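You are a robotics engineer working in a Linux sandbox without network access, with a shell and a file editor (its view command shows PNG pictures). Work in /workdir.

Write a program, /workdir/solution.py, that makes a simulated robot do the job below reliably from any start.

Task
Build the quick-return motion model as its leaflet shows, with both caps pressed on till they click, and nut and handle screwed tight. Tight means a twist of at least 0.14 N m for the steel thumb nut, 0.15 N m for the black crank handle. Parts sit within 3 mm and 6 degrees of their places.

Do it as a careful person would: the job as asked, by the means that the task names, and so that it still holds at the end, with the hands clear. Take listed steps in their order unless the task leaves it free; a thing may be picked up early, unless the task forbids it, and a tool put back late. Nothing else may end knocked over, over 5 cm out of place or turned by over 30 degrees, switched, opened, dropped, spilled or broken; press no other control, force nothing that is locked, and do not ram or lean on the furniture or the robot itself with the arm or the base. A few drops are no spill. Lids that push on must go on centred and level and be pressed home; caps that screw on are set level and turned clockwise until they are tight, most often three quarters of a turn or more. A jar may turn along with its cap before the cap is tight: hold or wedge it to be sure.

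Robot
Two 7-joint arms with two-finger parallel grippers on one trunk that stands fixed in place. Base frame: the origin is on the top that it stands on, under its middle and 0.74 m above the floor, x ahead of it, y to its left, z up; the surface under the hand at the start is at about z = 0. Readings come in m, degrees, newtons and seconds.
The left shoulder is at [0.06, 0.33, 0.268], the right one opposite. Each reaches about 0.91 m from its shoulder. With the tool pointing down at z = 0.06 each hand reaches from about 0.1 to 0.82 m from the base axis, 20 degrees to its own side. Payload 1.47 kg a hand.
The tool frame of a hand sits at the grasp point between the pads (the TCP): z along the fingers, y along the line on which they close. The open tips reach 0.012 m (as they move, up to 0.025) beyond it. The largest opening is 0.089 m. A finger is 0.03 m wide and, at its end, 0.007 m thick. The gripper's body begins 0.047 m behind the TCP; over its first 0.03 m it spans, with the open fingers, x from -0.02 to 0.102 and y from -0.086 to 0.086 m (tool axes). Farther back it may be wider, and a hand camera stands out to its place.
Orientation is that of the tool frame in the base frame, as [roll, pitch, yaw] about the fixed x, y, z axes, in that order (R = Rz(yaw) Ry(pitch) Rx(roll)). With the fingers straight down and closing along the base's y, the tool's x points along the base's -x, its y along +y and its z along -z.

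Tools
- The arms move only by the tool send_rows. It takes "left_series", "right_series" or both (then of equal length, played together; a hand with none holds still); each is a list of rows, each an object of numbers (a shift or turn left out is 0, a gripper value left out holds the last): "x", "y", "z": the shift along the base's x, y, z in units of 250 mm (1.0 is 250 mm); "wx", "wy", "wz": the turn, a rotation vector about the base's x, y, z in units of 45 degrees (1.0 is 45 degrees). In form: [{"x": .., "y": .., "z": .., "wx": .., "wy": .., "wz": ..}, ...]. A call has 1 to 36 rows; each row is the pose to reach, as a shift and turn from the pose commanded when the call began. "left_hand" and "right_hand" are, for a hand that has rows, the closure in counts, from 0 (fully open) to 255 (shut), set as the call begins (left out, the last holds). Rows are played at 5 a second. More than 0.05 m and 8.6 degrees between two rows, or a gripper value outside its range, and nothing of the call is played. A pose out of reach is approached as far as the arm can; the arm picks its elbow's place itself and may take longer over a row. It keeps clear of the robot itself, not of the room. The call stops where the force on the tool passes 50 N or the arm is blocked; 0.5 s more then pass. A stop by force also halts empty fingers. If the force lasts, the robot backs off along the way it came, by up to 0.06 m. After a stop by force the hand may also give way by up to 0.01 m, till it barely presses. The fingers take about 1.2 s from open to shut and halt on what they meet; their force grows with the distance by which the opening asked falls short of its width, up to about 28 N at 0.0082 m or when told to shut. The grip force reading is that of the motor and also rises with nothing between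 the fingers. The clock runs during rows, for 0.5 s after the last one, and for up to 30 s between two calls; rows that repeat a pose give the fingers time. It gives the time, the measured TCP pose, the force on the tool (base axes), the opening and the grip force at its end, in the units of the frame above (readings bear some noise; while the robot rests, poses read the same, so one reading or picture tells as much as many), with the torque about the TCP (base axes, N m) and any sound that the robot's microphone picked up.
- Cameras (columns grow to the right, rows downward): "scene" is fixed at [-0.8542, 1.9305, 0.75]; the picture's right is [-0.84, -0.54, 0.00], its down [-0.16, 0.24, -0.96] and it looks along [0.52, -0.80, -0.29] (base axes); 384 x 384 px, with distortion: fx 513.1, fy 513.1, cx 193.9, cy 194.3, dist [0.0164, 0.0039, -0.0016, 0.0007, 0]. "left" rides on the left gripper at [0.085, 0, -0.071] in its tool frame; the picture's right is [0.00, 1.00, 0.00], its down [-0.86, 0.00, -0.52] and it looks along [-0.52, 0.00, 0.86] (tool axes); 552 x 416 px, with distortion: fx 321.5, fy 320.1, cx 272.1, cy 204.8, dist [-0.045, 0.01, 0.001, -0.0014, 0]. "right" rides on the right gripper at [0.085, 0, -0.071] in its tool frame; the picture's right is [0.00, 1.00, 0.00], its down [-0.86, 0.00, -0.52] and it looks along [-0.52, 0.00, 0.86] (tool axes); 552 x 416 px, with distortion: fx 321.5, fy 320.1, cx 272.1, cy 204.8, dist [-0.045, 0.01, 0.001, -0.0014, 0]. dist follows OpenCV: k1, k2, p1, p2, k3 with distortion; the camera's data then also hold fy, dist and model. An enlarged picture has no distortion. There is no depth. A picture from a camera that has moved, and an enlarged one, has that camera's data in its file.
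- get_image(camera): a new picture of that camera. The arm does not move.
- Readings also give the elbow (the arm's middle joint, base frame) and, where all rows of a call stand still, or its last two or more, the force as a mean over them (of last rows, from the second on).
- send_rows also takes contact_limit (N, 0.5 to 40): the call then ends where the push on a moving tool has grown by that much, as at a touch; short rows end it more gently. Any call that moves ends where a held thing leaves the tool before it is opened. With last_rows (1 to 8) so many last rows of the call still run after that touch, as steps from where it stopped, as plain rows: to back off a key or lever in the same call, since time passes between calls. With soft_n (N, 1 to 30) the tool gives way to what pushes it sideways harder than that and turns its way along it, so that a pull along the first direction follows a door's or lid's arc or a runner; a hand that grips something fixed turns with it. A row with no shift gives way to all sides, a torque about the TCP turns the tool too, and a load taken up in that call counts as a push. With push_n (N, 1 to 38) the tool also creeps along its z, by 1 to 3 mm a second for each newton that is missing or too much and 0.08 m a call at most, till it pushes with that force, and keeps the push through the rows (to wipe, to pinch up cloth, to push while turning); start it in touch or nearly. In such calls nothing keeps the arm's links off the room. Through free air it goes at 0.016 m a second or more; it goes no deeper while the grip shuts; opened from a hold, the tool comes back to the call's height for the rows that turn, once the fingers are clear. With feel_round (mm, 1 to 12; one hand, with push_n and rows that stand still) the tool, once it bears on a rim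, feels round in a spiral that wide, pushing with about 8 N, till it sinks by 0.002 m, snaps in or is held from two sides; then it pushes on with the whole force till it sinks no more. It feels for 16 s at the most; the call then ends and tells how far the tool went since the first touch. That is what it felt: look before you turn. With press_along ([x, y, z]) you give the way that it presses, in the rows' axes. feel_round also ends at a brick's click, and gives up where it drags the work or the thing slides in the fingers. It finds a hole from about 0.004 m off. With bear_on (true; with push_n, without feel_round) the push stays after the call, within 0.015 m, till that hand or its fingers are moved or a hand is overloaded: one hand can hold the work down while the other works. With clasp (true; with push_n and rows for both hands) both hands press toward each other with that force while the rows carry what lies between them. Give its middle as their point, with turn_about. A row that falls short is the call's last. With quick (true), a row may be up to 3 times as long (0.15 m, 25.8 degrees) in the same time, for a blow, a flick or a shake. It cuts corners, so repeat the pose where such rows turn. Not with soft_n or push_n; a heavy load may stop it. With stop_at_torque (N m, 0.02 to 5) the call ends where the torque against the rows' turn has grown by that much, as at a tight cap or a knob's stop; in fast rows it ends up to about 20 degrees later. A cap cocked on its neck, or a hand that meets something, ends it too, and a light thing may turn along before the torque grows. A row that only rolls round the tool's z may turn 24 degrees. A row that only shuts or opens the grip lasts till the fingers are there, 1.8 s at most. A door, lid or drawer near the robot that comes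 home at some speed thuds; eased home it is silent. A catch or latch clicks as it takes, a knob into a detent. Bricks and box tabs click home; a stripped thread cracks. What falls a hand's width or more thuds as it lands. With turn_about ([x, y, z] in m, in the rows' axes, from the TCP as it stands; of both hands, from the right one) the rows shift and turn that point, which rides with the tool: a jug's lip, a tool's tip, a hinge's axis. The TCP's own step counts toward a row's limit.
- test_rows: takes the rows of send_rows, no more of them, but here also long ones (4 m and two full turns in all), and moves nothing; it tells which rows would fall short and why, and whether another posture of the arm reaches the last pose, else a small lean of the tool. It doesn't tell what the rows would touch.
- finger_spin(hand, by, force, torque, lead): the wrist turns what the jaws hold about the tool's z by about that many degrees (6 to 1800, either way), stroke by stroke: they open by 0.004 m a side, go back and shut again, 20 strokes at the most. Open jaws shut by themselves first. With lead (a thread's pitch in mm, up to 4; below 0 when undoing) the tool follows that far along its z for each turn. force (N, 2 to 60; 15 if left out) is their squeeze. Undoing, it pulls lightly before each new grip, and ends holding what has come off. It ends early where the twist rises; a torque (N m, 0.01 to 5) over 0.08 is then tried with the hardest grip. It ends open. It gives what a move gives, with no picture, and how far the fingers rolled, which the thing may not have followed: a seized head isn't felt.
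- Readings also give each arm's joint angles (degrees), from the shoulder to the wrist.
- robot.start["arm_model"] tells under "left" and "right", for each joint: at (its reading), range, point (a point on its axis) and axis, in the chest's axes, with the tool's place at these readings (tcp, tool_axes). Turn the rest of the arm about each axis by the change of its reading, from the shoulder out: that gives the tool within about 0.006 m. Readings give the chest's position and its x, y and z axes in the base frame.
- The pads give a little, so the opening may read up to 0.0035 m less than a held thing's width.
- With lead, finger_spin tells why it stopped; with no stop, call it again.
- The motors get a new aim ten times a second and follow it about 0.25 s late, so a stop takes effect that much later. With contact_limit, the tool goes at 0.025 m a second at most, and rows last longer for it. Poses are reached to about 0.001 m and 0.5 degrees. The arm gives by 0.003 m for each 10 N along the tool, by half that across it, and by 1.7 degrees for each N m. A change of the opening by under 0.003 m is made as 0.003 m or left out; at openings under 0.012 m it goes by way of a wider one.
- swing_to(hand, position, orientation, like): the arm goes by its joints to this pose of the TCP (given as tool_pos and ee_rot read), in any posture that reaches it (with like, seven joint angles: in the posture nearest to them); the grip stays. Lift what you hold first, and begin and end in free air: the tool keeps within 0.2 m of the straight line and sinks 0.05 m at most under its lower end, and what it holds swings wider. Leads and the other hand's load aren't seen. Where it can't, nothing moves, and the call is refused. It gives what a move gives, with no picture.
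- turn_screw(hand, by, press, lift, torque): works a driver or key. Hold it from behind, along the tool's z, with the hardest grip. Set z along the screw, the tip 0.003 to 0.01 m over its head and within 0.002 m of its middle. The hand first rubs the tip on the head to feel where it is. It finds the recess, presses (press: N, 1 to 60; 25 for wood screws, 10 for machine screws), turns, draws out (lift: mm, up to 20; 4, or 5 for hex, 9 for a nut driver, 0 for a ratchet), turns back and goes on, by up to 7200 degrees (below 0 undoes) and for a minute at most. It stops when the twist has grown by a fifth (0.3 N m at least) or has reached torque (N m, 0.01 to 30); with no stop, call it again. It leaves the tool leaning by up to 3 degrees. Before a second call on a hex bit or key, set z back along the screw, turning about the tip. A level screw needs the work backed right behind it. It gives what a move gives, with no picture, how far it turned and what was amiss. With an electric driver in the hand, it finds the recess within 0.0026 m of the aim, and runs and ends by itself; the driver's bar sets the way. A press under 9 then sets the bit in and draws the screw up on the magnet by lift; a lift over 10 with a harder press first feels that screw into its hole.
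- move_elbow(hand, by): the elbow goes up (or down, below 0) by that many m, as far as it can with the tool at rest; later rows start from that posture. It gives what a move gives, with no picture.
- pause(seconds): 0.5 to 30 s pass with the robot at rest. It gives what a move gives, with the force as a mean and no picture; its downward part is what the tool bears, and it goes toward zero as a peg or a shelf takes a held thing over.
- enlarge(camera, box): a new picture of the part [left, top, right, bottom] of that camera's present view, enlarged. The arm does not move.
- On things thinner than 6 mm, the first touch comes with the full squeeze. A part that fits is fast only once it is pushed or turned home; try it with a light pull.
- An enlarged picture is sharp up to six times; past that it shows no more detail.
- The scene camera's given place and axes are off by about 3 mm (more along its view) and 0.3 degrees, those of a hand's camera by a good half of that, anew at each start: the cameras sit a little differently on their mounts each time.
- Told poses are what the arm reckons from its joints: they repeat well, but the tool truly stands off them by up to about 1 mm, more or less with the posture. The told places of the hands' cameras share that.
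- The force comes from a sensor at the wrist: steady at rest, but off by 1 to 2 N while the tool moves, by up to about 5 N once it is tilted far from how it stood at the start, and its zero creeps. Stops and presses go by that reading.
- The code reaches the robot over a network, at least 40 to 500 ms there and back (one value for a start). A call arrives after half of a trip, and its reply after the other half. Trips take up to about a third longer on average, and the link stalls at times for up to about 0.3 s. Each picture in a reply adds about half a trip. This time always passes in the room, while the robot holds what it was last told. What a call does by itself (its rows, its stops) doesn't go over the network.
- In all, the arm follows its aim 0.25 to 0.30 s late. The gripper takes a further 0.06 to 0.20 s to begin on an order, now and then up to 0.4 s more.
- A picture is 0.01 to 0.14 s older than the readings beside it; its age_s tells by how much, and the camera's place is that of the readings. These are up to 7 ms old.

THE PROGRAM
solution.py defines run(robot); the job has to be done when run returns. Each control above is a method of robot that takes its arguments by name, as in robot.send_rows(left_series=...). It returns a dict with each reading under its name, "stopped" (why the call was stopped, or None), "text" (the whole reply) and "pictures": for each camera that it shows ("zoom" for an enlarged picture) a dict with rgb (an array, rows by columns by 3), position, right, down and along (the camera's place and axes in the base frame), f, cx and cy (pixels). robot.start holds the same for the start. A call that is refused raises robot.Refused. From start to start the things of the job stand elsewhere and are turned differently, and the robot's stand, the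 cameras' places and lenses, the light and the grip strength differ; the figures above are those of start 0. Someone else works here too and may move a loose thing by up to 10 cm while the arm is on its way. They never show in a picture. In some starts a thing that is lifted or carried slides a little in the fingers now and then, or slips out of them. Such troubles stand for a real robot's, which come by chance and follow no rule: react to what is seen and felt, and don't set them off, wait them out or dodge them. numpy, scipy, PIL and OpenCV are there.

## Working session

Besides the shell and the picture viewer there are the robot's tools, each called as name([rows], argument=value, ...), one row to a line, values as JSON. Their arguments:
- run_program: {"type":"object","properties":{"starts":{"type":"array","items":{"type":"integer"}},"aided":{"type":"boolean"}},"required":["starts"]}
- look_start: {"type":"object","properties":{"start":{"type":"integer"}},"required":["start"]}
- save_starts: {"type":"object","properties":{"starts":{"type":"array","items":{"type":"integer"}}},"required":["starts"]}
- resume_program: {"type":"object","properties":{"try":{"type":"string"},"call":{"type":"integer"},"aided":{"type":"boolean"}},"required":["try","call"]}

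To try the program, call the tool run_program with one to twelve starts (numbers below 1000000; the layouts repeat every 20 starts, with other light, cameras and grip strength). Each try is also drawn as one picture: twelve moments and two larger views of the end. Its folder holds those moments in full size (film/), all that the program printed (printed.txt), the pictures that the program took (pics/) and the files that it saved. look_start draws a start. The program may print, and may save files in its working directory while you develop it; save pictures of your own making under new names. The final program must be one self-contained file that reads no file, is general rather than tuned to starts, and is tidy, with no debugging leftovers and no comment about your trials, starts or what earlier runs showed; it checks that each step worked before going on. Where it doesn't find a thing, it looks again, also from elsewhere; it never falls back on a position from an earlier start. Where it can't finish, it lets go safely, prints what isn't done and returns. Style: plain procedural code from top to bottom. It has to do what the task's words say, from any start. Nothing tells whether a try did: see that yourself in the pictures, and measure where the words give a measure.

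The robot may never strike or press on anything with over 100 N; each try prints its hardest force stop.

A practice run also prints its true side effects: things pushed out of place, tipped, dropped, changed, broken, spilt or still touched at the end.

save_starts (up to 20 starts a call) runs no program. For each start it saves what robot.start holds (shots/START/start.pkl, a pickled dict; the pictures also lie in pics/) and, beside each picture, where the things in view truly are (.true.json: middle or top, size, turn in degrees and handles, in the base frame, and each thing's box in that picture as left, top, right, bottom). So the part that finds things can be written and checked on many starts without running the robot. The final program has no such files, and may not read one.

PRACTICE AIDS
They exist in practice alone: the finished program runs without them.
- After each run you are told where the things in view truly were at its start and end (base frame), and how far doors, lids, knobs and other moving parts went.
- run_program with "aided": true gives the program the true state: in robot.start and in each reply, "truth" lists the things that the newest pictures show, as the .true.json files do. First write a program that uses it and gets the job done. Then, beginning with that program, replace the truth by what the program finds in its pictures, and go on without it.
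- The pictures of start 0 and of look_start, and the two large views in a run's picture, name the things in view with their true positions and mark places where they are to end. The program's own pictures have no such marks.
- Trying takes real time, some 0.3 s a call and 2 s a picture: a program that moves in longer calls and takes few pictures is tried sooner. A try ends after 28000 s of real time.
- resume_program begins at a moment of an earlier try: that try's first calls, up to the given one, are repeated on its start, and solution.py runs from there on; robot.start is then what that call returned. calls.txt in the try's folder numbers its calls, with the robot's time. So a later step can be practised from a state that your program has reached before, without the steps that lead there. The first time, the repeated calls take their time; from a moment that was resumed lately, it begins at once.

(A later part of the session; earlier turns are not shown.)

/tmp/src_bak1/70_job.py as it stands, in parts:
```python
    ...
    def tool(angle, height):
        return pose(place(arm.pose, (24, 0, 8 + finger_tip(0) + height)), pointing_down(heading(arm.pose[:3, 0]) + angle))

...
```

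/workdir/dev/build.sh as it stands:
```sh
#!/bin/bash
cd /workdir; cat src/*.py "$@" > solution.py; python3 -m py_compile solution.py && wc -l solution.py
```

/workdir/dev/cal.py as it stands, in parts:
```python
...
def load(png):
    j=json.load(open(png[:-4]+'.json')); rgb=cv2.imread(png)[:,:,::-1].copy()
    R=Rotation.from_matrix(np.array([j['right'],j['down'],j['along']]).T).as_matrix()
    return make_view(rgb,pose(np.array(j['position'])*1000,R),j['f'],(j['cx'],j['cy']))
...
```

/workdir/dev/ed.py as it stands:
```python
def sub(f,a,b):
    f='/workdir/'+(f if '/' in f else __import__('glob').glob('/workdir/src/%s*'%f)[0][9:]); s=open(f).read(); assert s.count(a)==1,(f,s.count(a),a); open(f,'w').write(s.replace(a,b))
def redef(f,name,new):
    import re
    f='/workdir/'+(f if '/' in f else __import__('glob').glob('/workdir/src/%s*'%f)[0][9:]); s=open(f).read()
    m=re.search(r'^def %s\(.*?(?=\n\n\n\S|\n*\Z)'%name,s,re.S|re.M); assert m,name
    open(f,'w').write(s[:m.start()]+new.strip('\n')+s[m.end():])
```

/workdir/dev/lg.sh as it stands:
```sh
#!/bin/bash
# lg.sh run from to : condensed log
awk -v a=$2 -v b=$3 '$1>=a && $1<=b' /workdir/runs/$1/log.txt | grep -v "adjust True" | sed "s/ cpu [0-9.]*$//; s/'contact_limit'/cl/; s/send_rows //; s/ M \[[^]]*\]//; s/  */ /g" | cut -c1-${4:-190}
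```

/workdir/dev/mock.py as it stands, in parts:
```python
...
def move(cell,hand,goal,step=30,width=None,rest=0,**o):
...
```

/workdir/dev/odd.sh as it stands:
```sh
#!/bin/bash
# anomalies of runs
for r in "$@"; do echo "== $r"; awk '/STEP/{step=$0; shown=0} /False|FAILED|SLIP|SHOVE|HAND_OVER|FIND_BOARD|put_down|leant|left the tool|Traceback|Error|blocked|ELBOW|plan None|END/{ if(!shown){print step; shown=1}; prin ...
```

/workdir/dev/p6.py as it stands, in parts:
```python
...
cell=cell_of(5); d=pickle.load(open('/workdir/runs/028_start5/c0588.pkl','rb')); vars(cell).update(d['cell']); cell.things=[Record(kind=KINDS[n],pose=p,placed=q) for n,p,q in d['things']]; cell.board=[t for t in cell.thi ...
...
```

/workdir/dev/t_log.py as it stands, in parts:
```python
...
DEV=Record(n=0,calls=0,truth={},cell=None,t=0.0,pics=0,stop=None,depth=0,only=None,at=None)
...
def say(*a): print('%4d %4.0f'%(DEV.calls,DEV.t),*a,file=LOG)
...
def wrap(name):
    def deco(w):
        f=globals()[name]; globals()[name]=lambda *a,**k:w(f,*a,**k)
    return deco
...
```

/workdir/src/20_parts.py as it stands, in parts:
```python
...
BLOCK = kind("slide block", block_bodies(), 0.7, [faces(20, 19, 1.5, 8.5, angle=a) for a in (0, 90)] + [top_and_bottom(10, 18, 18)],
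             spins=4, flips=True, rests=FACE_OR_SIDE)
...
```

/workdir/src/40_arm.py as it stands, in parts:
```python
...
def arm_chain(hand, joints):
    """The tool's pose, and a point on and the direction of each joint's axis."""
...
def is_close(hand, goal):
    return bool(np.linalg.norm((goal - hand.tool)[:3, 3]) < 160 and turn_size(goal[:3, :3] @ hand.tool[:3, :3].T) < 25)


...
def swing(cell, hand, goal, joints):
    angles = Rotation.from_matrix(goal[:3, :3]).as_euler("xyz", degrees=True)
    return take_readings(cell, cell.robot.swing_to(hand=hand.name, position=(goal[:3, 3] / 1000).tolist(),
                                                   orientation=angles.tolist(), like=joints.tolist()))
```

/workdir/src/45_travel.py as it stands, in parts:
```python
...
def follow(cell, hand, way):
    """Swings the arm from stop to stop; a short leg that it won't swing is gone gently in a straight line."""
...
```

```bash
cd /workdir && cat dev/t_log.py | head -150; ls runs/056_start145 | head -30; sed -n 225,262p runs/056_start145/calls.txt | cut -c1-330
```

```text
# ---- dev only
import pickle,time,sys,os,traceback
np.set_printoptions(precision=1,suppress=True,linewidth=200)
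DEV=Record(n=0,calls=0,truth={},cell=None,t=0.0,pics=0,stop=None,depth=0,only=None,at=None)
TN={'motion board':BOARD,'parts board':TRAY,'blue crank wheel':WHEEL,'orange timing pin':PIN,'yellow slotted arm':ARM,'brass slide block':BLOCK,'guide rail':RAIL,'green ram':RAM,'black link':LINK,'curved red arrow':CURVED_ARROW,'double red arrow':DOUBLE_ARROW,'white push cap':CAP,'steel thumb nut':NUT,'black crank handle':HANDLE}
KINDS={k.name:k for k in list(TN.values())+[REST,HOLDER]}
LOG=open('log.txt','w',buffering=1)
def say(*a): print('%4d %4.0f'%(DEV.calls,DEV.t),*a,file=LOG)
class Spy:
    def __init__(s,r): s.r=r; s.start=r.start; s.Refused=r.Refused
    def __getattr__(s,n):
        f=getattr(s.r,n)
        def g(**k):
            try: r=f(**k)
            except s.Refused as e: say('   REFUSED',n,str(e)[:200]); raise
            for h in ('left','right') if n in ('send_rows','finger_spin') and hasattr(DEV,'last') else ():
                a,b=np.array(DEV.last.get(h+'_joint angles',r[h+'_joint angles'])),np.array(r[h+'_joint angles'])
                if abs(a[2]-b[2])>12: say('   ELBOW',h,sys._getframe(2).f_code.co_name,sys._getframe(3).f_code.co_name,a,b)
            DEV.calls+=1; DEV.t=r.get('time',DEV.t); DEV.last=r
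            if 'truth' in r:
                ts=r['truth']; DEV.truth=ts['things'] if isinstance(ts,dict) else ts
            extra={x:r[x] for x in r if x.split('_')[0] not in ('left','right','chest') and 'joints allow' not in x and x not in ('time','text','pictures','truth','stopped','chest position','chest axes','head pan, tilt')}
            hp=(extra.get('hardest press of base, trunk or arm so far'),extra.get('stops so far'))
            if getattr(DEV,'hp',(None,None))==hp: extra.pop('hardest press of base, trunk or arm so far',0); extra.pop('stops so far',0)
            DEV.hp=hp
            if (r.get('stopped') or extra or n=='finger_spin' or 'push_n' in k) and n!='enlarge':
                h=k.get('hand') or ('left' if 'left_series' in k else 'right')
                say('   .',n,{x:v for x,v in k.items() if 'series' not in x and x not in ('like','position','orientation','press_along','soft_n','bear_on')},'|',(r.get('stopped') or '').replace('the force on the tool changed by as much as was asked','TOUCH').split('; the commanded')[0].replace('stopped in ','')[:160],{x:str(v)[:200] for x,v in extra.items() if not x.startswith('stopped')},'at',np.array(r[h+'_tool_pos'])*1000,'F',r[h+'_contact_force'],'M',r[h+'_moment'],'w %.1f'%(r[h+'_gripper_width']*1000),'rot',r[h+'_ee_rot'],r[h+'_joint angles'] if any('leant' in x for x in r) else '')
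                if n=='finger_spin': say('     ',[l for l in r['text'].split('\n') if not l.startswith(('left_','right_','chest','time','head'))])
            return r
        return g
def true_err(kind,frame):
    p=place(frame,kind.model.centre); tr=[t for t in DEV.truth if TN.get(t['name']) is kind]
    if not tr: return 'tilt %.0f'%tilt_of(frame)
    t=min(tr,key=lambda t:np.linalg.norm(np.array(t['centre'])*1000-p))
    return 'err %s tilt %.0f/%s'%(p-np.array(t['centre'])*1000,tilt_of(frame),t.get('tilt'))
def snap(name,views,items,others=()):
    ims=[]
    for v in views:
        k=min(1.5,620/v.rgb.shape[1]); im=cv2.resize(np.clip(v.rgb[:,:,::-1].astype(np.float32)*(0.75+0.25*v.free[...,None]),0,255).astype(np.uint8),None,fx=k,fy=k,interpolation=cv2.INTER_AREA)
        for m,T in items:
            i,o=edges_in_view(m,T,v,others,3000); px=(project(v,place(T,m.edge[i]))[0]+.5)*k-.5
            for p,q in zip(px,o): cv2.circle(im,(int(p[0]*16),int(p[1]*16)),11,(0,0,255) if q else (0,255,0),-1,cv2.LINE_AA,4)
        ims.append(im)
    if ims:
        H=max(i.shape[0] for i in ims); cv2.imwrite('s%04d_%s.jpg'%(DEV.calls,name.replace(' ','_')),np.hstack([cv2.copyMakeBorder(i,0,H-i.shape[0],0,4,0) for i in ims]))
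def keep(name,views,**k):
    pickle.dump(dict(views=[dict(jpg=cv2.imencode('.png',np.clip(v.rgb.astype(np.float32)*0.7,0,255).astype(np.uint8))[1],camera=v.camera,focal=v.focal,centre=v.centre,free=cv2.imencode('.png',v.free)[1],distance=v.distance) for v in views],truth=DEV.truth,**k),open('k%04d_%s.pkl'%(DEV.calls,name.replace(' ','_')),'wb'))
def state_of(cell): return [(t.kind.name,None if t.pose is None else t.pose.copy(),t.placed) for t in cell.things]
def wrap(name):
    def deco(w):
        f=globals()[name]; globals()[name]=lambda *a,**k:w(f,*a,**k)
    return deco
@wrap('photograph')
def _(f,*a):
    v=f(*a); DEV.views=getattr(DEV,'views',[])[-1:]+[v]; return v
@wrap('support')
def _(f,*a):
    DEV.fit=f(*a); return DEV.fit
@wrap('take_stock')
def _(f,cell):
    t=time.process_time(); r=f(cell); say('stock',r,'cpu %.0f'%(time.process_time()-t),'board',cell.board.pose[:3,3],'%.1f'%heading(cell.board.pose[:3,0]),'leaf',cell.leaflet[:2,3],[h.mount[:3,3]-LENS for h in cell.hands])
    return r
@wrap('find_leaflet')
def _(f,views,*a):
    keep('survey',views); return f(views,*a)
@wrap('inspect')
def _(f,cell,thing):
    t=time.process_time(); st=state_of(cell); r=f(cell,thing); fit=support(thing.kind.model,thing.pose,DEV.views)
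    say(' inspect',thing.kind.name,r,middle_of(thing),'s%.2f'%fit.score,true_err(thing.kind,thing.pose),'cpu %.1f'%(time.process_time()-t))
    snap('insp_'+thing.kind.name,DEV.views,[(thing.kind.model,thing.pose)]); keep('insp_'+thing.kind.name,DEV.views,state=st,index=cell.things.index(thing),pose=thing.pose); return r
@wrap('plan_pick')
def _(f,cell,thing,seat):
    t=time.process_time(); p=f(cell,thing,seat)
    say(' plan',None if p is None else '%s cost %.2f open +%d pitch %.0f lean %.0f yaw %.0f at %s'%(p.hand.name,p.cost,p.opening-p.width,lean_of(p.frame),lean_of(thing.pose@p.frame),heading((thing.pose@p.frame)[:3,0]),place(p.frame,(0,0,finger_tip(p.width)))),'cpu %.1f'%(time.process_time()-t)); return p
@wrap('grip')
def _(f,cell,thing,plan):
    r=f(cell,thing,plan); say(' grip',r,'w %.1f/%.1f'%(plan.hand.width,plan.width)); return r
@wrap('measure_load')
def _(f,cell,hand):
    old=getattr(hand,'in_hand',None); t=time.process_time(); r=f(cell,hand)
    if True:
        k=hand.load.kind; v=DEV.views[-1]
        say('  load e%.2f'%support(k.model,hand.in_hand,[v]).edges,'d',(place(hand.in_hand,k.model.centre)-place(old,k.model.centre)).round(2).tolist(),Rotation.from_matrix(hand.in_hand[:3,:3]@old[:3,:3].T).as_rotvec(degrees=True),true_err(k,hand.tool@hand.in_hand),'cpu %.1f'%(time.process_time()-t))
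        snap('load_'+k.name,[v],[(k.model,hand.in_hand)]); keep('load_'+k.name,[v],kind=k.name,old=old,pose=hand.in_hand,width=hand.width,tool=hand.tool)
    else: say('  LOST')
    return r
@wrap('refit_assembly')
def _(f,cell,bases,views):
    old={t:t.pose for t in [cell.board]+bases}; t0=time.process_time(); st=state_of(cell); r=f(cell,bases,views); pl=[(t.kind.model,t.pose) for t in cell.things if t.placed]
    say('  seat',r,*['%s e%.2f d%s'%(t.kind.name[-5:],support(t.kind.model,t.pose,views,[o for o in pl if o[1] is not t.pose]).edges,middle_of(t)-place(old[t],t.kind.model.centre)) for t in old],'cpu %.1f'%(time.process_time()-t0))
    snap('seat',views,[(t.kind.model,t.pose) for t in old],pl); keep('seat',views,state=st,bases=[cell.things.index(b) for b in bases]); return r
@wrap('advance')
def _(f,cell,hand,*a):
    r=f(cell,hand,*a); say('  advance left %.1f'%r,'F',hand.force,'off',(hand.tool[:2,3]-a[0][:2,3]).round(2).tolist()); return r
@wrap('travel')
def _(f,cell,hand,goal,*a):
    n=len(hand.shunned); r=f(cell,hand,goal,*a)
    if not r and len(hand.shunned)>n: say('  TRAVEL FAILED',hand.name,hand.tool[:3,3],'->',goal[:3,3],'lean %.0f yaw %.0f'%(lean_of(goal),heading(goal[:3,0])))
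    return r
@wrap('check_seated')
def _(f,cell,hand,thing,seat):
    r=f(cell,hand,thing,seat); say(' seated',r,'e%.2f'%DEV.fit.edges,'d',middle_of(thing)-place(seat.pose,thing.kind.model.centre),'truth vs seat',true_err(thing.kind,seat.pose))
    snap('seated_'+thing.kind.name,DEV.views,[(thing.kind.model,thing.pose)]); keep('seated_'+thing.kind.name,DEV.views,state=state_of(cell),index=cell.things.index(thing),seat=seat.pose); return r
@wrap('put_down')
def _(f,cell,hand):
    r=f(cell,hand); say(' put_down',r,hand.tool[:3,3],'lean %.0f'%lean_of(hand.tool)); return r
@wrap('slide_on')
def _(f,cell,hand,seat,tool):
    r=f(cell,hand,seat,tool); say('  slide_on',r,'short',seat.short,'height %.1f'%(hand.tool[2,3]-tool[2,3]-seat.short),'goal z %.1f'%tool[2,3],true_err(hand.load.kind,seat.pose)); return r
def checkpoint(cell,name):
    pickle.dump(dict(things=state_of(cell),cell={k:v for k,v in vars(cell).items() if k not in ('robot','hands','things','board','latest')},hands=[{k:v for k,v in vars(h).items() if k!='load'} for h in cell.hands],calls=DEV.calls),open(name,'wb'))
def restore(cell,name):
    d=pickle.load(open(name,'rb')); vars(cell).update(d['cell']); DEV.calls=DEV.at or d['calls']
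    cell.things=[Record(kind=KINDS[n],pose=p,placed=q) for n,p,q in d['things']]; cell.board=[t for t in cell.things if t.kind is BOARD][0]
    for h,v in zip(cell.hands,d['hands']): vars(h).update(v)
@wrap('fit_part')
def _(f,cell,kind,number):
    if len(placed(cell,kind))>number: return True
    if DEV.only is not None and kind not in DEV.only: return DEV.stop is None
    checkpoint(cell,'c%04d.pkl'%DEV.calls); say('STEP',kind.name,number); r=f(cell,kind,number)
    if not r: say('FAILED',kind.name)
    return r and kind is not DEV.stop
if os.path.exists('/workdir/dev/conf.py'): exec(open('/workdir/dev/conf.py').read())
@wrap('run')
def _(f,robot):
    robot=Spy(robot); t=time.time()
    if getattr(DEV,'resume',None):
        st=robot.start; robot.start=dict(pickle.load(open('/workdir/shots/0/start.pkl','rb')),**{k:v for k,v in st.items() if k!='pictures'})
        globals()['take_stock']=lambda cell:(restore(cell,DEV.resume),take_readings(cell,st),True)[-1]
    try: f(robot)
    except Exception: say(traceback.format_exc()); print('CRASH')
    say('END real %.0f cpu %.0f rss %d'%(time.time()-t,time.process_time(),__import__('resource').getrusage(0).ru_maxrss/1000))
@wrap('adjust')
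def _(f,cell,hand,goal):
    r=f(cell,hand,goal); say('  adjust',r,'res',(hand.tool[:3,3]-goal[:3,3]).round(2).tolist(),'%.2f'%turn_size(hand.tool[:3,:3]@goal[:3,:3].T)); return r
@wrap('press_on')
def _(f,cell,hand,seat):
    r=f(cell,hand,seat); say('  press_on',r,'height %.1f'%(hand.tool[2,3]-finger_tip(0)-seat.pose[2,3]-13)); return r
@wrap('steady_arm')
def _(f,cell,hand,seat):
    r=f(cell,hand,seat); hand=other_hand(cell,hand); say('  steady',r,hand.name,'height %.1f'%(hand.tool[2,3]-finger_tip(0)-placed(cell,ARM)[0].pose[2,3]-8),hand.force); return r
@wrap('true_pose')
def _(f,cell,thing,frame,views):
    r=f(cell,thing,frame,views); say('  true_pose e%.2f'%r[1],'d',place(r[0],thing.kind.model.centre)-place(frame,thing.kind.model.centre),Rotation.from_matrix(r[0][:3,:3]@frame[:3,:3].T).as_rotvec(degrees=True),true_err(thing.kind,r[0]),'arm',[t.get('tilt') for t in DEV.truth if 'slotted' in t['name']]); return r
@wrap('screw_on')
def _(f,cell,hand,*a):
    z=hand.tool[2,3]; r=f(cell,hand,*a); say('  screw_on',r,'sank %.1f'%(z-hand.tool[2,3])); return r
for nm in ('clear_after_slip','hand_over','shove','uncover','find_board_again','locate','set_in'):
c0078.pkl
c0109.pkl
c0138.pkl
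c0182.pkl
calls.txt
film
film.png
k0065_survey.pkl
k0069_insp_ram.pkl
k0073_insp_slide_block.pkl
k0078_insp_link.pkl
k0084_insp_crank_wheel.pkl
k0094_load_crank_wheel.pkl
k0098_seat.pkl
k0100_load_crank_wheel.pkl
k0109_seated_crank_wheel.pkl
k0113_insp_timing_pin.pkl
k0123_load_timing_pin.pkl
k0127_seat.pkl
k0129_load_timing_pin.pkl
k0138_seated_timing_pin.pkl
k0148_insp_slotted_arm.pkl
k0160_load_slotted_arm.pkl
k0166_seat.pkl
k0169_load_slotted_arm.pkl
k0182_seated_slotted_arm.pkl
k0186_insp_slide_block.pkl
k0202_insp_slide_block.pkl
k0221_insp_slide_block.pkl
k0235_insp_slide_block.pkl
225 329.9 s swing_to
226 332.6 s send_rows
227 334.6 s send_rows
228 336.1 s send_rows
229 337.9 s send_rows
230 339.8 s send_rows
231 341.4 s send_rows
232 345.8 s swing_to
233 345.9 s enlarge
234 350.0 s swing_to
235 350.1 s enlarge
236 356.5 s swing_to
237 357.9 s swing_to
238 358.0 s enlarge
239 359.7 s send_rows
240 360.6 s swing_to
241 363.3 s send_rows
242 365.4 s send_rows
243 366.8 s send_rows
244 369.3 s send_rows
245 371.0 s send_rows
246 371.1 s enlarge
247 373.8 s swing_to
248 375.4 s swing_to
249 377.1 s swing_to
250 383.6 s send_rows
251 385.4 s send_rows
252 386.9 s send_rows
253 387.9 s send_rows
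254 389.0 s send_rows
255 390.3 s send_rows
256 391.4 s send_rows
257 393.3 s send_rows
258 394.4 s send_rows
259 396.0 s send_rows
260 397.1 s send_rows
261 403.1 s send_rows
262 404.4 s send_rows
```

```bash
cd /workdir && mkdir -p bak/src13 && cp src/*.py bak/src13/ && python3 - <<'E'
exec(open('/workdir/dev/ed.py').read())
redef('45','follow','''def follow(cell, hand, way, cuts=2):
    """Swings the arm from stop to stop; tells whether it got to the last.

    A leg that it won't swing is cut in two if the wrist turns over on it, or, if short, gone gently in a straight line.
    """
    for goal, joints in way:
        try:
            stopped = swing(cell, hand, goal, joints)["stopped"]
        except cell.robot.Refused:
            change, halfway = np.abs(joints - hand.joints), (hand.joints + joints) / 2
            if min(hand.joints[5], joints[5]) < 10 and change[4:6].max() > 45:
                stopped = not (cuts and follow(cell, hand, [(arm_chain(hand, halfway)[0], halfway), (goal, joints)], cuts - 1))
            else:
                stopped = (not is_close(hand, goal) or change[:4].max() > 40
                           or move(cell, hand, goal, 5, contact_limit=8)["stopped"])
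        if stopped:
            return False
    return np.linalg.norm(hand.tool[:3, 3] - way[-1][0][:3, 3]) < 5
''')
E
sed -n 150,175p dev/t_log.py; ls runs/056_start145 | grep -E "^k02[3-9]"
cat > dev/conf.py <<'E'
DEV.resume='/workdir/runs/056_start145/c0182.pkl'; DEV.at=260; DEV.stop=BLOCK
@wrap('restore')
def _(f,cell,name):
    f(cell,name); d=pickle.load(open('/workdir/runs/056_start145/k0246_load_slide_block.pkl','rb')); h=cell.hands[0]
    h.load=[t for t in cell.things if t.kind is BLOCK][0]; h.in_hand=h.gripped=d['pose']; h.squeezed=d['width']; h.grip_width=20.0
@wrap('swing')
def _(f,cell,hand,goal,joints):
    say('   swing',hand.name,hand.joints,'->',joints,goal[:3,3]); r=f(cell,hand,goal,joints); say('     got',hand.joints); return r
E
dev/build.sh dev/t_log.py
```

```text
for nm in ('clear_after_slip','hand_over','shove','uncover','find_board_again','locate','set_in'):
    @wrap(nm)
    def _(f,*a,nm=nm):
        r=f(*a)
        if nm not in ('locate','set_in') or not r: say(' '+nm.upper(),r)
        return r
k0235_insp_slide_block.pkl
k0246_load_slide_block.pkl
2828 solution.py
```

resume_program(try="056_start145", call=260, aided=true)

```text
start 145: the program ran to its end; ended at 728 s after 187 calls; force stops 0; side effects: none; picture: runs/057_start145/film.png
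truly, at the start (base frame, m): motion board middle [0.271, -0.044, 0.028], turned -89.0 degrees; blue crank wheel middle [0.282, 0.282, 0.027], turned -91.0 degrees; orange timing pin middle [0.513, 0.258, 0.026], turned -29.0 degrees; yellow slotted arm middle [0.269, 0.392, 0.025], turned 13.0 degrees; brass slide block middle [0.194, 0.253, 0.011], turned -42.0 degrees; guide rail middle [0.33, -0.29, 0.015], turned 157.0 degrees; guide rail middle [0.318, -0.395, 0.015], turned -94.0 degrees; green ram middle [0.437, -0.481, 0.03], turned -71.0 degrees; black link middle [0.235, -0.437, 0.021], turned -1.0 degrees; curved red arrow middle [0.208, -0.269, 0.014], turned -153.0 degrees; double red arrow middle [0.491, -0.351, 0.012], turned -148.0 degrees; white push cap middle [0.541, 0.316, 0.007], turned -179.0 degrees; white push cap middle [0.287, 0.152, 0.007], turned 6.0 degrees; steel thumb nut middle [0.375, 0.277, 0.015], turned 91.0 degrees; black crank handle middle [0.467, 0.359, 0.019], turned -98.0 degrees; motion model leaflet middle [0.619, -0.073, 0.133], turned -90.0 degrees
truly, at the end (base frame, m): motion board middle [0.271, -0.044, 0.028], turned -89.0 degrees; blue crank wheel middle [0.302, -0.013, 0.038], turned -90.0 degrees; orange timing pin middle [0.27, -0.013, 0.026], turned -33.0 degrees; yellow slotted arm middle [0.325, -0.012, 0.048], turned -77.0 degrees; brass slide block middle [0.325, -0.014, 0.042], turned 13.0 degrees; guide rail middle [0.33, -0.29, 0.015], turned 157.0 degrees; guide rail middle [0.318, -0.395, 0.015], turned -94.0 degrees; green ram middle [0.437, -0.481, 0.03], turned -71.0 degrees; black link middle [0.235, -0.437, 0.021], turned -1.0 degrees; curved red arrow middle [0.208, -0.269, 0.014],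 turned -153.0 degrees; double red arrow middle [0.491, -0.351, 0.012], turned -148.0 degrees; white push cap middle [0.541, 0.316, 0.007], turned -179.0 degrees; white push cap middle [0.287, 0.152, 0.007], turned 6.0 degrees; steel thumb nut middle [0.375, 0.277, 0.015], turned 91.0 degrees; black crank handle middle [0.467, 0.359, 0.019], turned -98.0 degrees; parts board middle [0.356, 0.319, 0.014], turned -88.0 degrees
Not fitted: guide rail, guide rail, ram, link, push cap, push cap, crank handle, thumb nut, double arrow, curved arrow
```

```bash
cd /workdir && head -70 runs/057_start145/log.txt | cut -c1-210; grep -c REFUSED runs/057_start145/log.txt; N=40 dev/odd.sh 057_start145
```

```text
 260    0 STEP slide block 0
 260    0    swing left [  56.5    7.8  -29.4  103.4 -175.9  -70.  -154.1] -> [ 57.    1.6   0.  138.7 -24.5  37.  -90. ] [326.1 -12.9 107.4]
 260    0    REFUSED swing_to it found no way there; nothing moved
 260    0    swing left [  56.5    7.8  -29.4  103.4 -175.9  -70.  -154.1] -> [  56.7    4.7  -14.7  121.1 -100.2  -16.5 -122.1] [ 380.7 -149.4  270.9]
 260    0    REFUSED swing_to it found no way there; nothing moved
 260    0    swing left [  56.5    7.8  -29.4  103.4 -175.9  -70.  -154.1] -> [  56.6    6.3  -22.   112.2 -138.   -43.2 -138.1] [349.1 -51.8 248.3]
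 261  393      got [  56.1    6.4  -21.6  112.1 -138.   -43.5 -138.1]
 261  393    swing left [  56.1    6.4  -21.6  112.1 -138.   -43.5 -138.1] -> [  56.7    4.7  -14.7  121.1 -100.2  -16.5 -122.1] [ 380.7 -149.4  270.9]
 261  393    REFUSED swing_to it found no way there; nothing moved
 261  393    swing left [  56.1    6.4  -21.6  112.1 -138.   -43.5 -138.1] -> [ 22.    2.   35.  138.6 -26.2  37.5 -88.8] [326.1 -12.9 107.4]
 261  393    REFUSED swing_to it found no way there; nothing moved
 261  393    swing left [  56.1    6.4  -21.6  112.1 -138.   -43.5 -138.1] -> [  39.1    4.2    6.7  125.3  -82.1   -3.  -113.4] [ 403.1 -148.4  254.2]
 261  393    REFUSED swing_to it found no way there; nothing moved
 261  393    swing left [  56.1    6.4  -21.6  112.1 -138.   -43.5 -138.1] -> [  47.6    5.3   -7.5  118.7 -110.   -23.3 -125.8] [ 369.5 -136.8  268.5]
 262  395      got [  55.9    5.3  -16.2  119.5 -107.3  -23.8 -128.3]
 262  395    swing left [  55.9    5.3  -16.2  119.5 -107.3  -23.8 -128.3] -> [  39.1    4.2    6.7  125.3  -82.1   -3.  -113.4] [ 403.1 -148.4  254.2]
 262  395    REFUSED swing_to it found no way there; nothing moved
 262  395    swing left [  55.9    5.3  -16.2  119.5 -107.3  -23.8 -128.3] -> [ 92.    1.9 -35.  138.9 -22.8  36.6 -91.2] [326.1 -12.9 107.4]
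 262  395    REFUSED swing_to it found no way there; nothing moved
 262  395    swing left [  55.9    5.3  -16.2  119.5 -107.3  -23.8 -128.3] -> [  73.9    3.6  -25.6  129.2  -65.     6.4 -109.8] [ 410.1 -128.2  226.3]
 262  395    REFUSED swing_to it found no way there; nothing moved
 262  395    swing left [  55.9    5.3  -16.2  119.5 -107.3  -23.8 -128.3] -> [ 92.7  -2.9 -35.  137.  -24.1  43.  -91.2] [326.1 -12.9 140.2]
 262  395    REFUSED swing_to it found no way there; nothing moved
 262  395    swing left [  55.9    5.3  -16.2  119.5 -107.3  -23.8 -128.3] -> [  74.3    1.2  -25.6  128.2  -65.7    9.6 -109.7] [ 418.8 -125.4  251.4]
 262  395    REFUSED swing_to it found no way there; nothing moved
 262  395    swing left [  55.9    5.3  -16.2  119.5 -107.3  -23.8 -128.3] -> [  58.8    4.2  -16.2  106.2 -134.4  -29.   -97.1] [ 369.6 -137.2  324. ]
 263  397      got [  61.6    4.2  -19.3  106.4 -133.7  -29.   -97.8]
 263  397    swing left [  61.6    4.2  -19.3  106.4 -133.7  -29.   -97.8] -> [ 92.    1.9 -35.  138.9 -22.8  36.6 -91.2] [326.1 -12.9 107.4]
 263  397    REFUSED swing_to it found no way there; nothing moved
 263  397    swing left [  61.6    4.2  -19.3  106.4 -133.7  -29.   -97.8] -> [ 76.8   3.1 -27.1 122.6 -78.2   3.8 -94.5] [ 405.1 -167.5  286.4]
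 263  397    REFUSED swing_to it found no way there; nothing moved
 263  397    swing left [  61.6    4.2  -19.3  106.4 -133.7  -29.   -97.8] -> [  69.2    3.6  -23.2  114.5 -106.   -12.6  -96.2] [ 380.3 -181.3  327. ]
 264  398      got [  61.6    3.9  -15.   112.8 -113.   -12.5  -89.1]
 264  398    swing left [  61.6    3.9  -15.   112.8 -113.   -12.5  -89.1] -> [ 76.8   3.1 -27.1 122.6 -78.2   3.8 -94.5] [ 405.1 -167.5  286.4]
 265  400      got [ 64.5   2.9 -14.5 122.4 -79.3   4.6 -93.9]
 265  400    swing left [ 64.5   2.9 -14.5 122.4 -79.3   4.6 -93.9] -> [ 92.    1.9 -35.  138.9 -22.8  36.6 -91.2] [326.1 -12.9 107.4]
 266  402      got [ 84.1   1.7 -27.2 139.  -22.9  36.5 -91.1]
 267  402    swing left [ 84.1   1.7 -27.2 139.  -22.9  36.5 -91.1] -> [  80.    12.6  -27.2  126.9  -14.1   36.7 -101.7] [385.3 -44.8 107.4]
 268  403      got [  79.2   12.5  -26.6  126.9  -14.    36.5 -101.9]
 269  403   seat True board e0.83 d[ 1.6  0.  -1. ] wheel e0.64 d[ 0.8  0.7 -0.5] d arm e0.42 d[-5.2 -1.5 -1.2] cpu 5.1
 269  403    swing left [  79.2   12.5  -26.6  126.9  -14.    36.5 -101.9] -> [ 83.    2.1 -26.6 140.  -23.6  34.  -94.9] [327.  -12.7 101.3]
 270  409      got [ 82.2   2.3 -25.8 139.8 -23.5  34.  -95.1]
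 271  409   load e0.74 d [-0.02, -0.01, -0.02] [0.  0.1 0.1] err [-0.2  0.4 -0.4] tilt 0/0 cpu 0.3
 271  409    swing left [ 82.2   2.3 -25.8 139.8 -23.5  34.  -95.1] -> [ 82.1   3.6 -25.8 140.4 -23.9  32.2 -94.3] [326.9 -12.6  91.3]
 272  411      got [ 81.9   3.8 -25.6 140.3 -23.5  32.2 -94.7]
 272  411   adjust True res [-0.4, -0.25, -0.63] 0.24
 273  416    . send_rows {'contact_limit': 5} | row 22 (left hand): TOUCH {} at [327.7 -13.3  74.6] F [-0.4, 0.3, 1.0] M [-0.03, -0.07, 0.02] w 20.0 rot [-180.0, 15.4, -170.6] 
 273  416   advance left 5.3 F [-0.4  0.3  1. ] off [0.8, -0.65]
 274  418    . send_rows {'push_n': 10} |  {} at [327.9 -13.3  74.3] F [-0.1, 2.3, 8.6] M [0.06, -0.09, 0.01] w 20.0 rot [-179.9, 15.5, -170.5] 
 275  421    . send_rows {'push_n': 10} |  {} at [328.  -13.5  74.2] F [-0.4, 3.0, 10.9] M [0.1, -0.06, 0.02] w 20.0 rot [-179.9, 15.5, -170.5] 
 276  424    . send_rows {'push_n': 3, 'stop_at_torque': 0.08} |  {} at [327.2 -12.6  74.7] F [0.2, 0.2, 1.8] M [-0.06, -0.04, 0.02] w 20.0 rot [-179.8, 15.1, -162.4] 
 277  428    . send_rows {'push_n': 4} |  {} at [327.3 -12.7  74.3] F [1.1, 0.8, 3.2] M [-0.01, -0.1, 0.02] w 20.0 rot [-179.8, 15.9, -170.5] 
 278  430    . send_rows {'push_n': 3, 'stop_at_torque': 0.08} |  {} at [326.8 -12.8  74.6] F [0.5, 0.3, 2.7] M [-0.05, -0.06, 0.02] w 20.0 rot [-179.9, 16.1, -178.3] 
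 279  434    . send_rows {'push_n': 4} |  {} at [327.1 -12.9  74.4] F [1.5, 1.1, 3.7] M [-0.05, -0.13, 0.0] w 20.0 rot [-179.8, 15.8, -170.8] 
 279  434   slide_on False short 5 height 3.1 goal z 66.3 err [-0.1 -0.  -7.9] tilt 0/1
 281  436   load e0.75 d [0.0, 0.0, -0.01] [-0. -0.  0.] err [ 0.1 -0.5 -0.1] tilt 0/1 cpu 0.2
 281  436    swing left [ 79.5   0.2 -22.8 139.7 -24.6  35.9 -94.7] -> [ 79.3   1.5 -22.8 139.6 -23.9  34.9 -94.8] [327.8 -13.4 106.3]
 282  438      got [ 79.3   1.5 -22.8 139.6 -24.4  34.7 -94.6]
 283  438    swing left [ 79.3   1.5 -22.8 139.6 -24.4  34.7 -94.6] -> [  75.8   12.3  -22.8  127.2  -15.6   35.3 -104.5] [384.5 -49.6 106.3]
 284  439      got [  75.1   12.5  -22.2  127.   -15.3   35.4 -104.6]
 285  439   seat True board e0.83 d[-0.6 -0.   0.9] wheel e0.66 d[-1.   0.5  0.9] d arm e0.47 d[0.9 0.1 1.3] cpu 0.9
 285  439    swing left [  75.1   12.5  -22.2  127.   -15.3   35.4 -104.6] -> [ 78.8   2.  -22.2 139.7 -24.1  34.6 -93.5] [326.7 -12.8 102.2]
 286  441      got [ 78.3   2.  -21.5 139.7 -24.2  34.8 -93.2]
 287  441   load e0.74 d [-0.01, -0.0, 0.01] [-0.  0.  0.] err [-0.1 -0.2  0.2] tilt 0/1 cpu 0.2
 287  441    swing left [ 78.3   2.  -21.5 139.7 -24.2  34.8 -93.2] -> [ 77.9   3.5 -21.5 140.1 -24.3  32.8 -93. ] [326.7 -12.8  92.2]
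 288  443      got [ 77.9   3.7 -21.5 139.9 -24.2  33.  -92.9]
 288  443   adjust True res [0.18, -0.14, -0.44] 0.19
 289  448    . send_rows {'contact_limit': 5} | row 22 (left hand): TOUCH {} at [327.9 -13.1  74.4] F [0.0, -0.3, 0.9] M [0.0, -0.03, 0.03] w 20.0 rot [179.9, 15.5, -169.5] 
 289  448   advance left 4.2 F [ 0.  -0.3  0.9] off [1.18, -0.34]
 290  450    . send_rows {'push_n': 10} |  {} at [328.  -13.3  74.1] F [0.3, 1.8, 8.6] M [0.07, -0.06, 0.03] w 20.0 rot [180.0, 15.7, -169.4] 
12
== 057_start145
 260 0 STEP slide block 0
 279 434 slide_on False short 5 height 3.1 goal z 66.3 err [-0.1 -0. -7.9] tilt 0/1
 301 471 seated False e0.28 d [-0.3 -0.2 5.2] truth vs seat err [ 0.7 -0.2 -6. ] tilt 0/11
 330 536 slide_on False short 3 height 3.4 goal z 67.9 err [-0.9 -0.8 -7. ] tilt 0/2
   (x2)
 368 605 seated False e0.36 d [-0.4 -0.1 4.9] truth vs seat err [ 0.2 -0.1 -6. ] tilt 0/11
 402 672 seated False e0.32 d [-0.8 -0.3 4.3] truth vs seat err [ 0.3 0. -4.9] tilt 0/12
 435 728 END real 466 cpu 34 rss 185
```

```bash
cd /workdir && dev/lg.sh 056_start145 160 221 200 | grep -v REFUSED; python3 - <<'E'
import pickle,glob,numpy as np
for f in sorted(glob.glob('/workdir/runs/056_start145/k0[12]*.pkl'))[5:]:
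    d=pickle.load(open(f,'rb'))
    print(f.split('/')[-1],[(t['centre'],t.get('turn',t.get('yaw'))) for t in d['truth'] if 'slotted' in t['name']])
E
```

```text
 160 206 load e0.59 d [0.05, 0.0, -0.14] [-0.1 -0.3 0. ] err [-0.2 0.5 -0.5] tilt 21/21
 166 211 seat True board e0.68 d[0.3 0.1 0.1] wheel e0.70 d[0.3 0.4 0.1]
 169 212 load e0.60 d [0.02, 0.01, 0.03] [-0. 0.1 0. ] err [-0.7 -0. -0.3] tilt 0/0
 171 221 advance left 1.3 F [-0.3 0.3 2.6] off [0.3, 0.02]
 171 221 slide_on True short 0 height -0.7 goal z 66.2 err [-0.8 -0.2 0.4] tilt 0/0
 182 228 true_pose e0.64 d [ 0.2 -0. -0.4] [ 0.1 -0.1 0.1] err [-0.5 -0.2 0.1] tilt 0/0 arm [0]
 182 228 seated True e0.64 d [ 0.2 -0.3 -0. ] truth vs seat err [-0.8 -0.2 0.4] tilt 0/0
 182 228 STEP slide block 0
 186 235 inspect slide block True [193.9 252.9 10.9] s0.71 err [-0.1 -0.1 -0.1] tilt 34/33
 186 235 plan right cost 4.29 open +18 pitch 30 lean 21 yaw -31 at [0. 3.8 8.4]
 193 250 advance left 0.3 F [-0.1 0. 0.1] off [0.2, -0.85]
 194 252 grip True w 20.0/20.0
 195 254 . {} | row 9 (right hand): the held thing left the tool {} at [185. 247.7 61.5] F [-0.1, 0.2, -0.1] w 0.0 rot [-159.5, 2.6, -30.9] 
 197 258 CLEAR_AFTER_SLIP None
 202 267 inspect slide block True [188.9 253.5 8.9] s0.69 err [-0.1 0.5 -0.1] tilt 32/32
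 202 267 plan None
 202 267 plan None
 207 286 advance left 0.3 F [0.1 0.4 0.1] off [0.47, -0.22]
 208 288 . {'push_n': 4} | {} at [197. 242.1 33.4] F [0.1, -1.1, 5.0] w 0.0 rot [-149.8, -0.1, 59.3] 
 209 296 . {'push_n': 4} | {} at [171.9 200.2 28.8] F [0.1, 0.1, 0.3] w 0.0 rot [-149.8, 0.1, 59.4] 
 212 300 SHOVE True
 221 317 inspect slide block True [164.3 233.4 5.6] s0.65 err [0.3 0.4 0.6] tilt 0/0
 221 317 plan left cost 4.03 open +18 pitch 15 lean 15 yaw -106 at [ 9.3 -0. 4.9]
k0129_load_timing_pin.pkl [([0.269, 0.392, 0.025], 13.0)]
k0138_seated_timing_pin.pkl [([0.269, 0.392, 0.025], 13.0)]
k0148_insp_slotted_arm.pkl [([0.269, 0.392, 0.025], 13.0)]
k0160_load_slotted_arm.pkl [([0.269, 0.392, 0.106], 13.0)]
k0166_seat.pkl [([0.374, 0.075, 0.114], -77.0)]
k0169_load_slotted_arm.pkl [([0.324, -0.014, 0.084], -76.0)]
k0182_seated_slotted_arm.pkl [([0.325, -0.013, 0.048], -76.0)]
k0186_insp_slide_block.pkl [([0.325, -0.013, 0.048], -76.0)]
k0202_insp_slide_block.pkl [([0.325, -0.013, 0.048], -76.0)]
k0221_insp_slide_block.pkl [([0.325, -0.013, 0.048], -76.0)]
k0235_insp_slide_block.pkl [([0.318, -0.014, 0.048], -81.0)]
k0246_load_slide_block.pkl [([0.318, -0.014, 0.048], -81.0)]
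```

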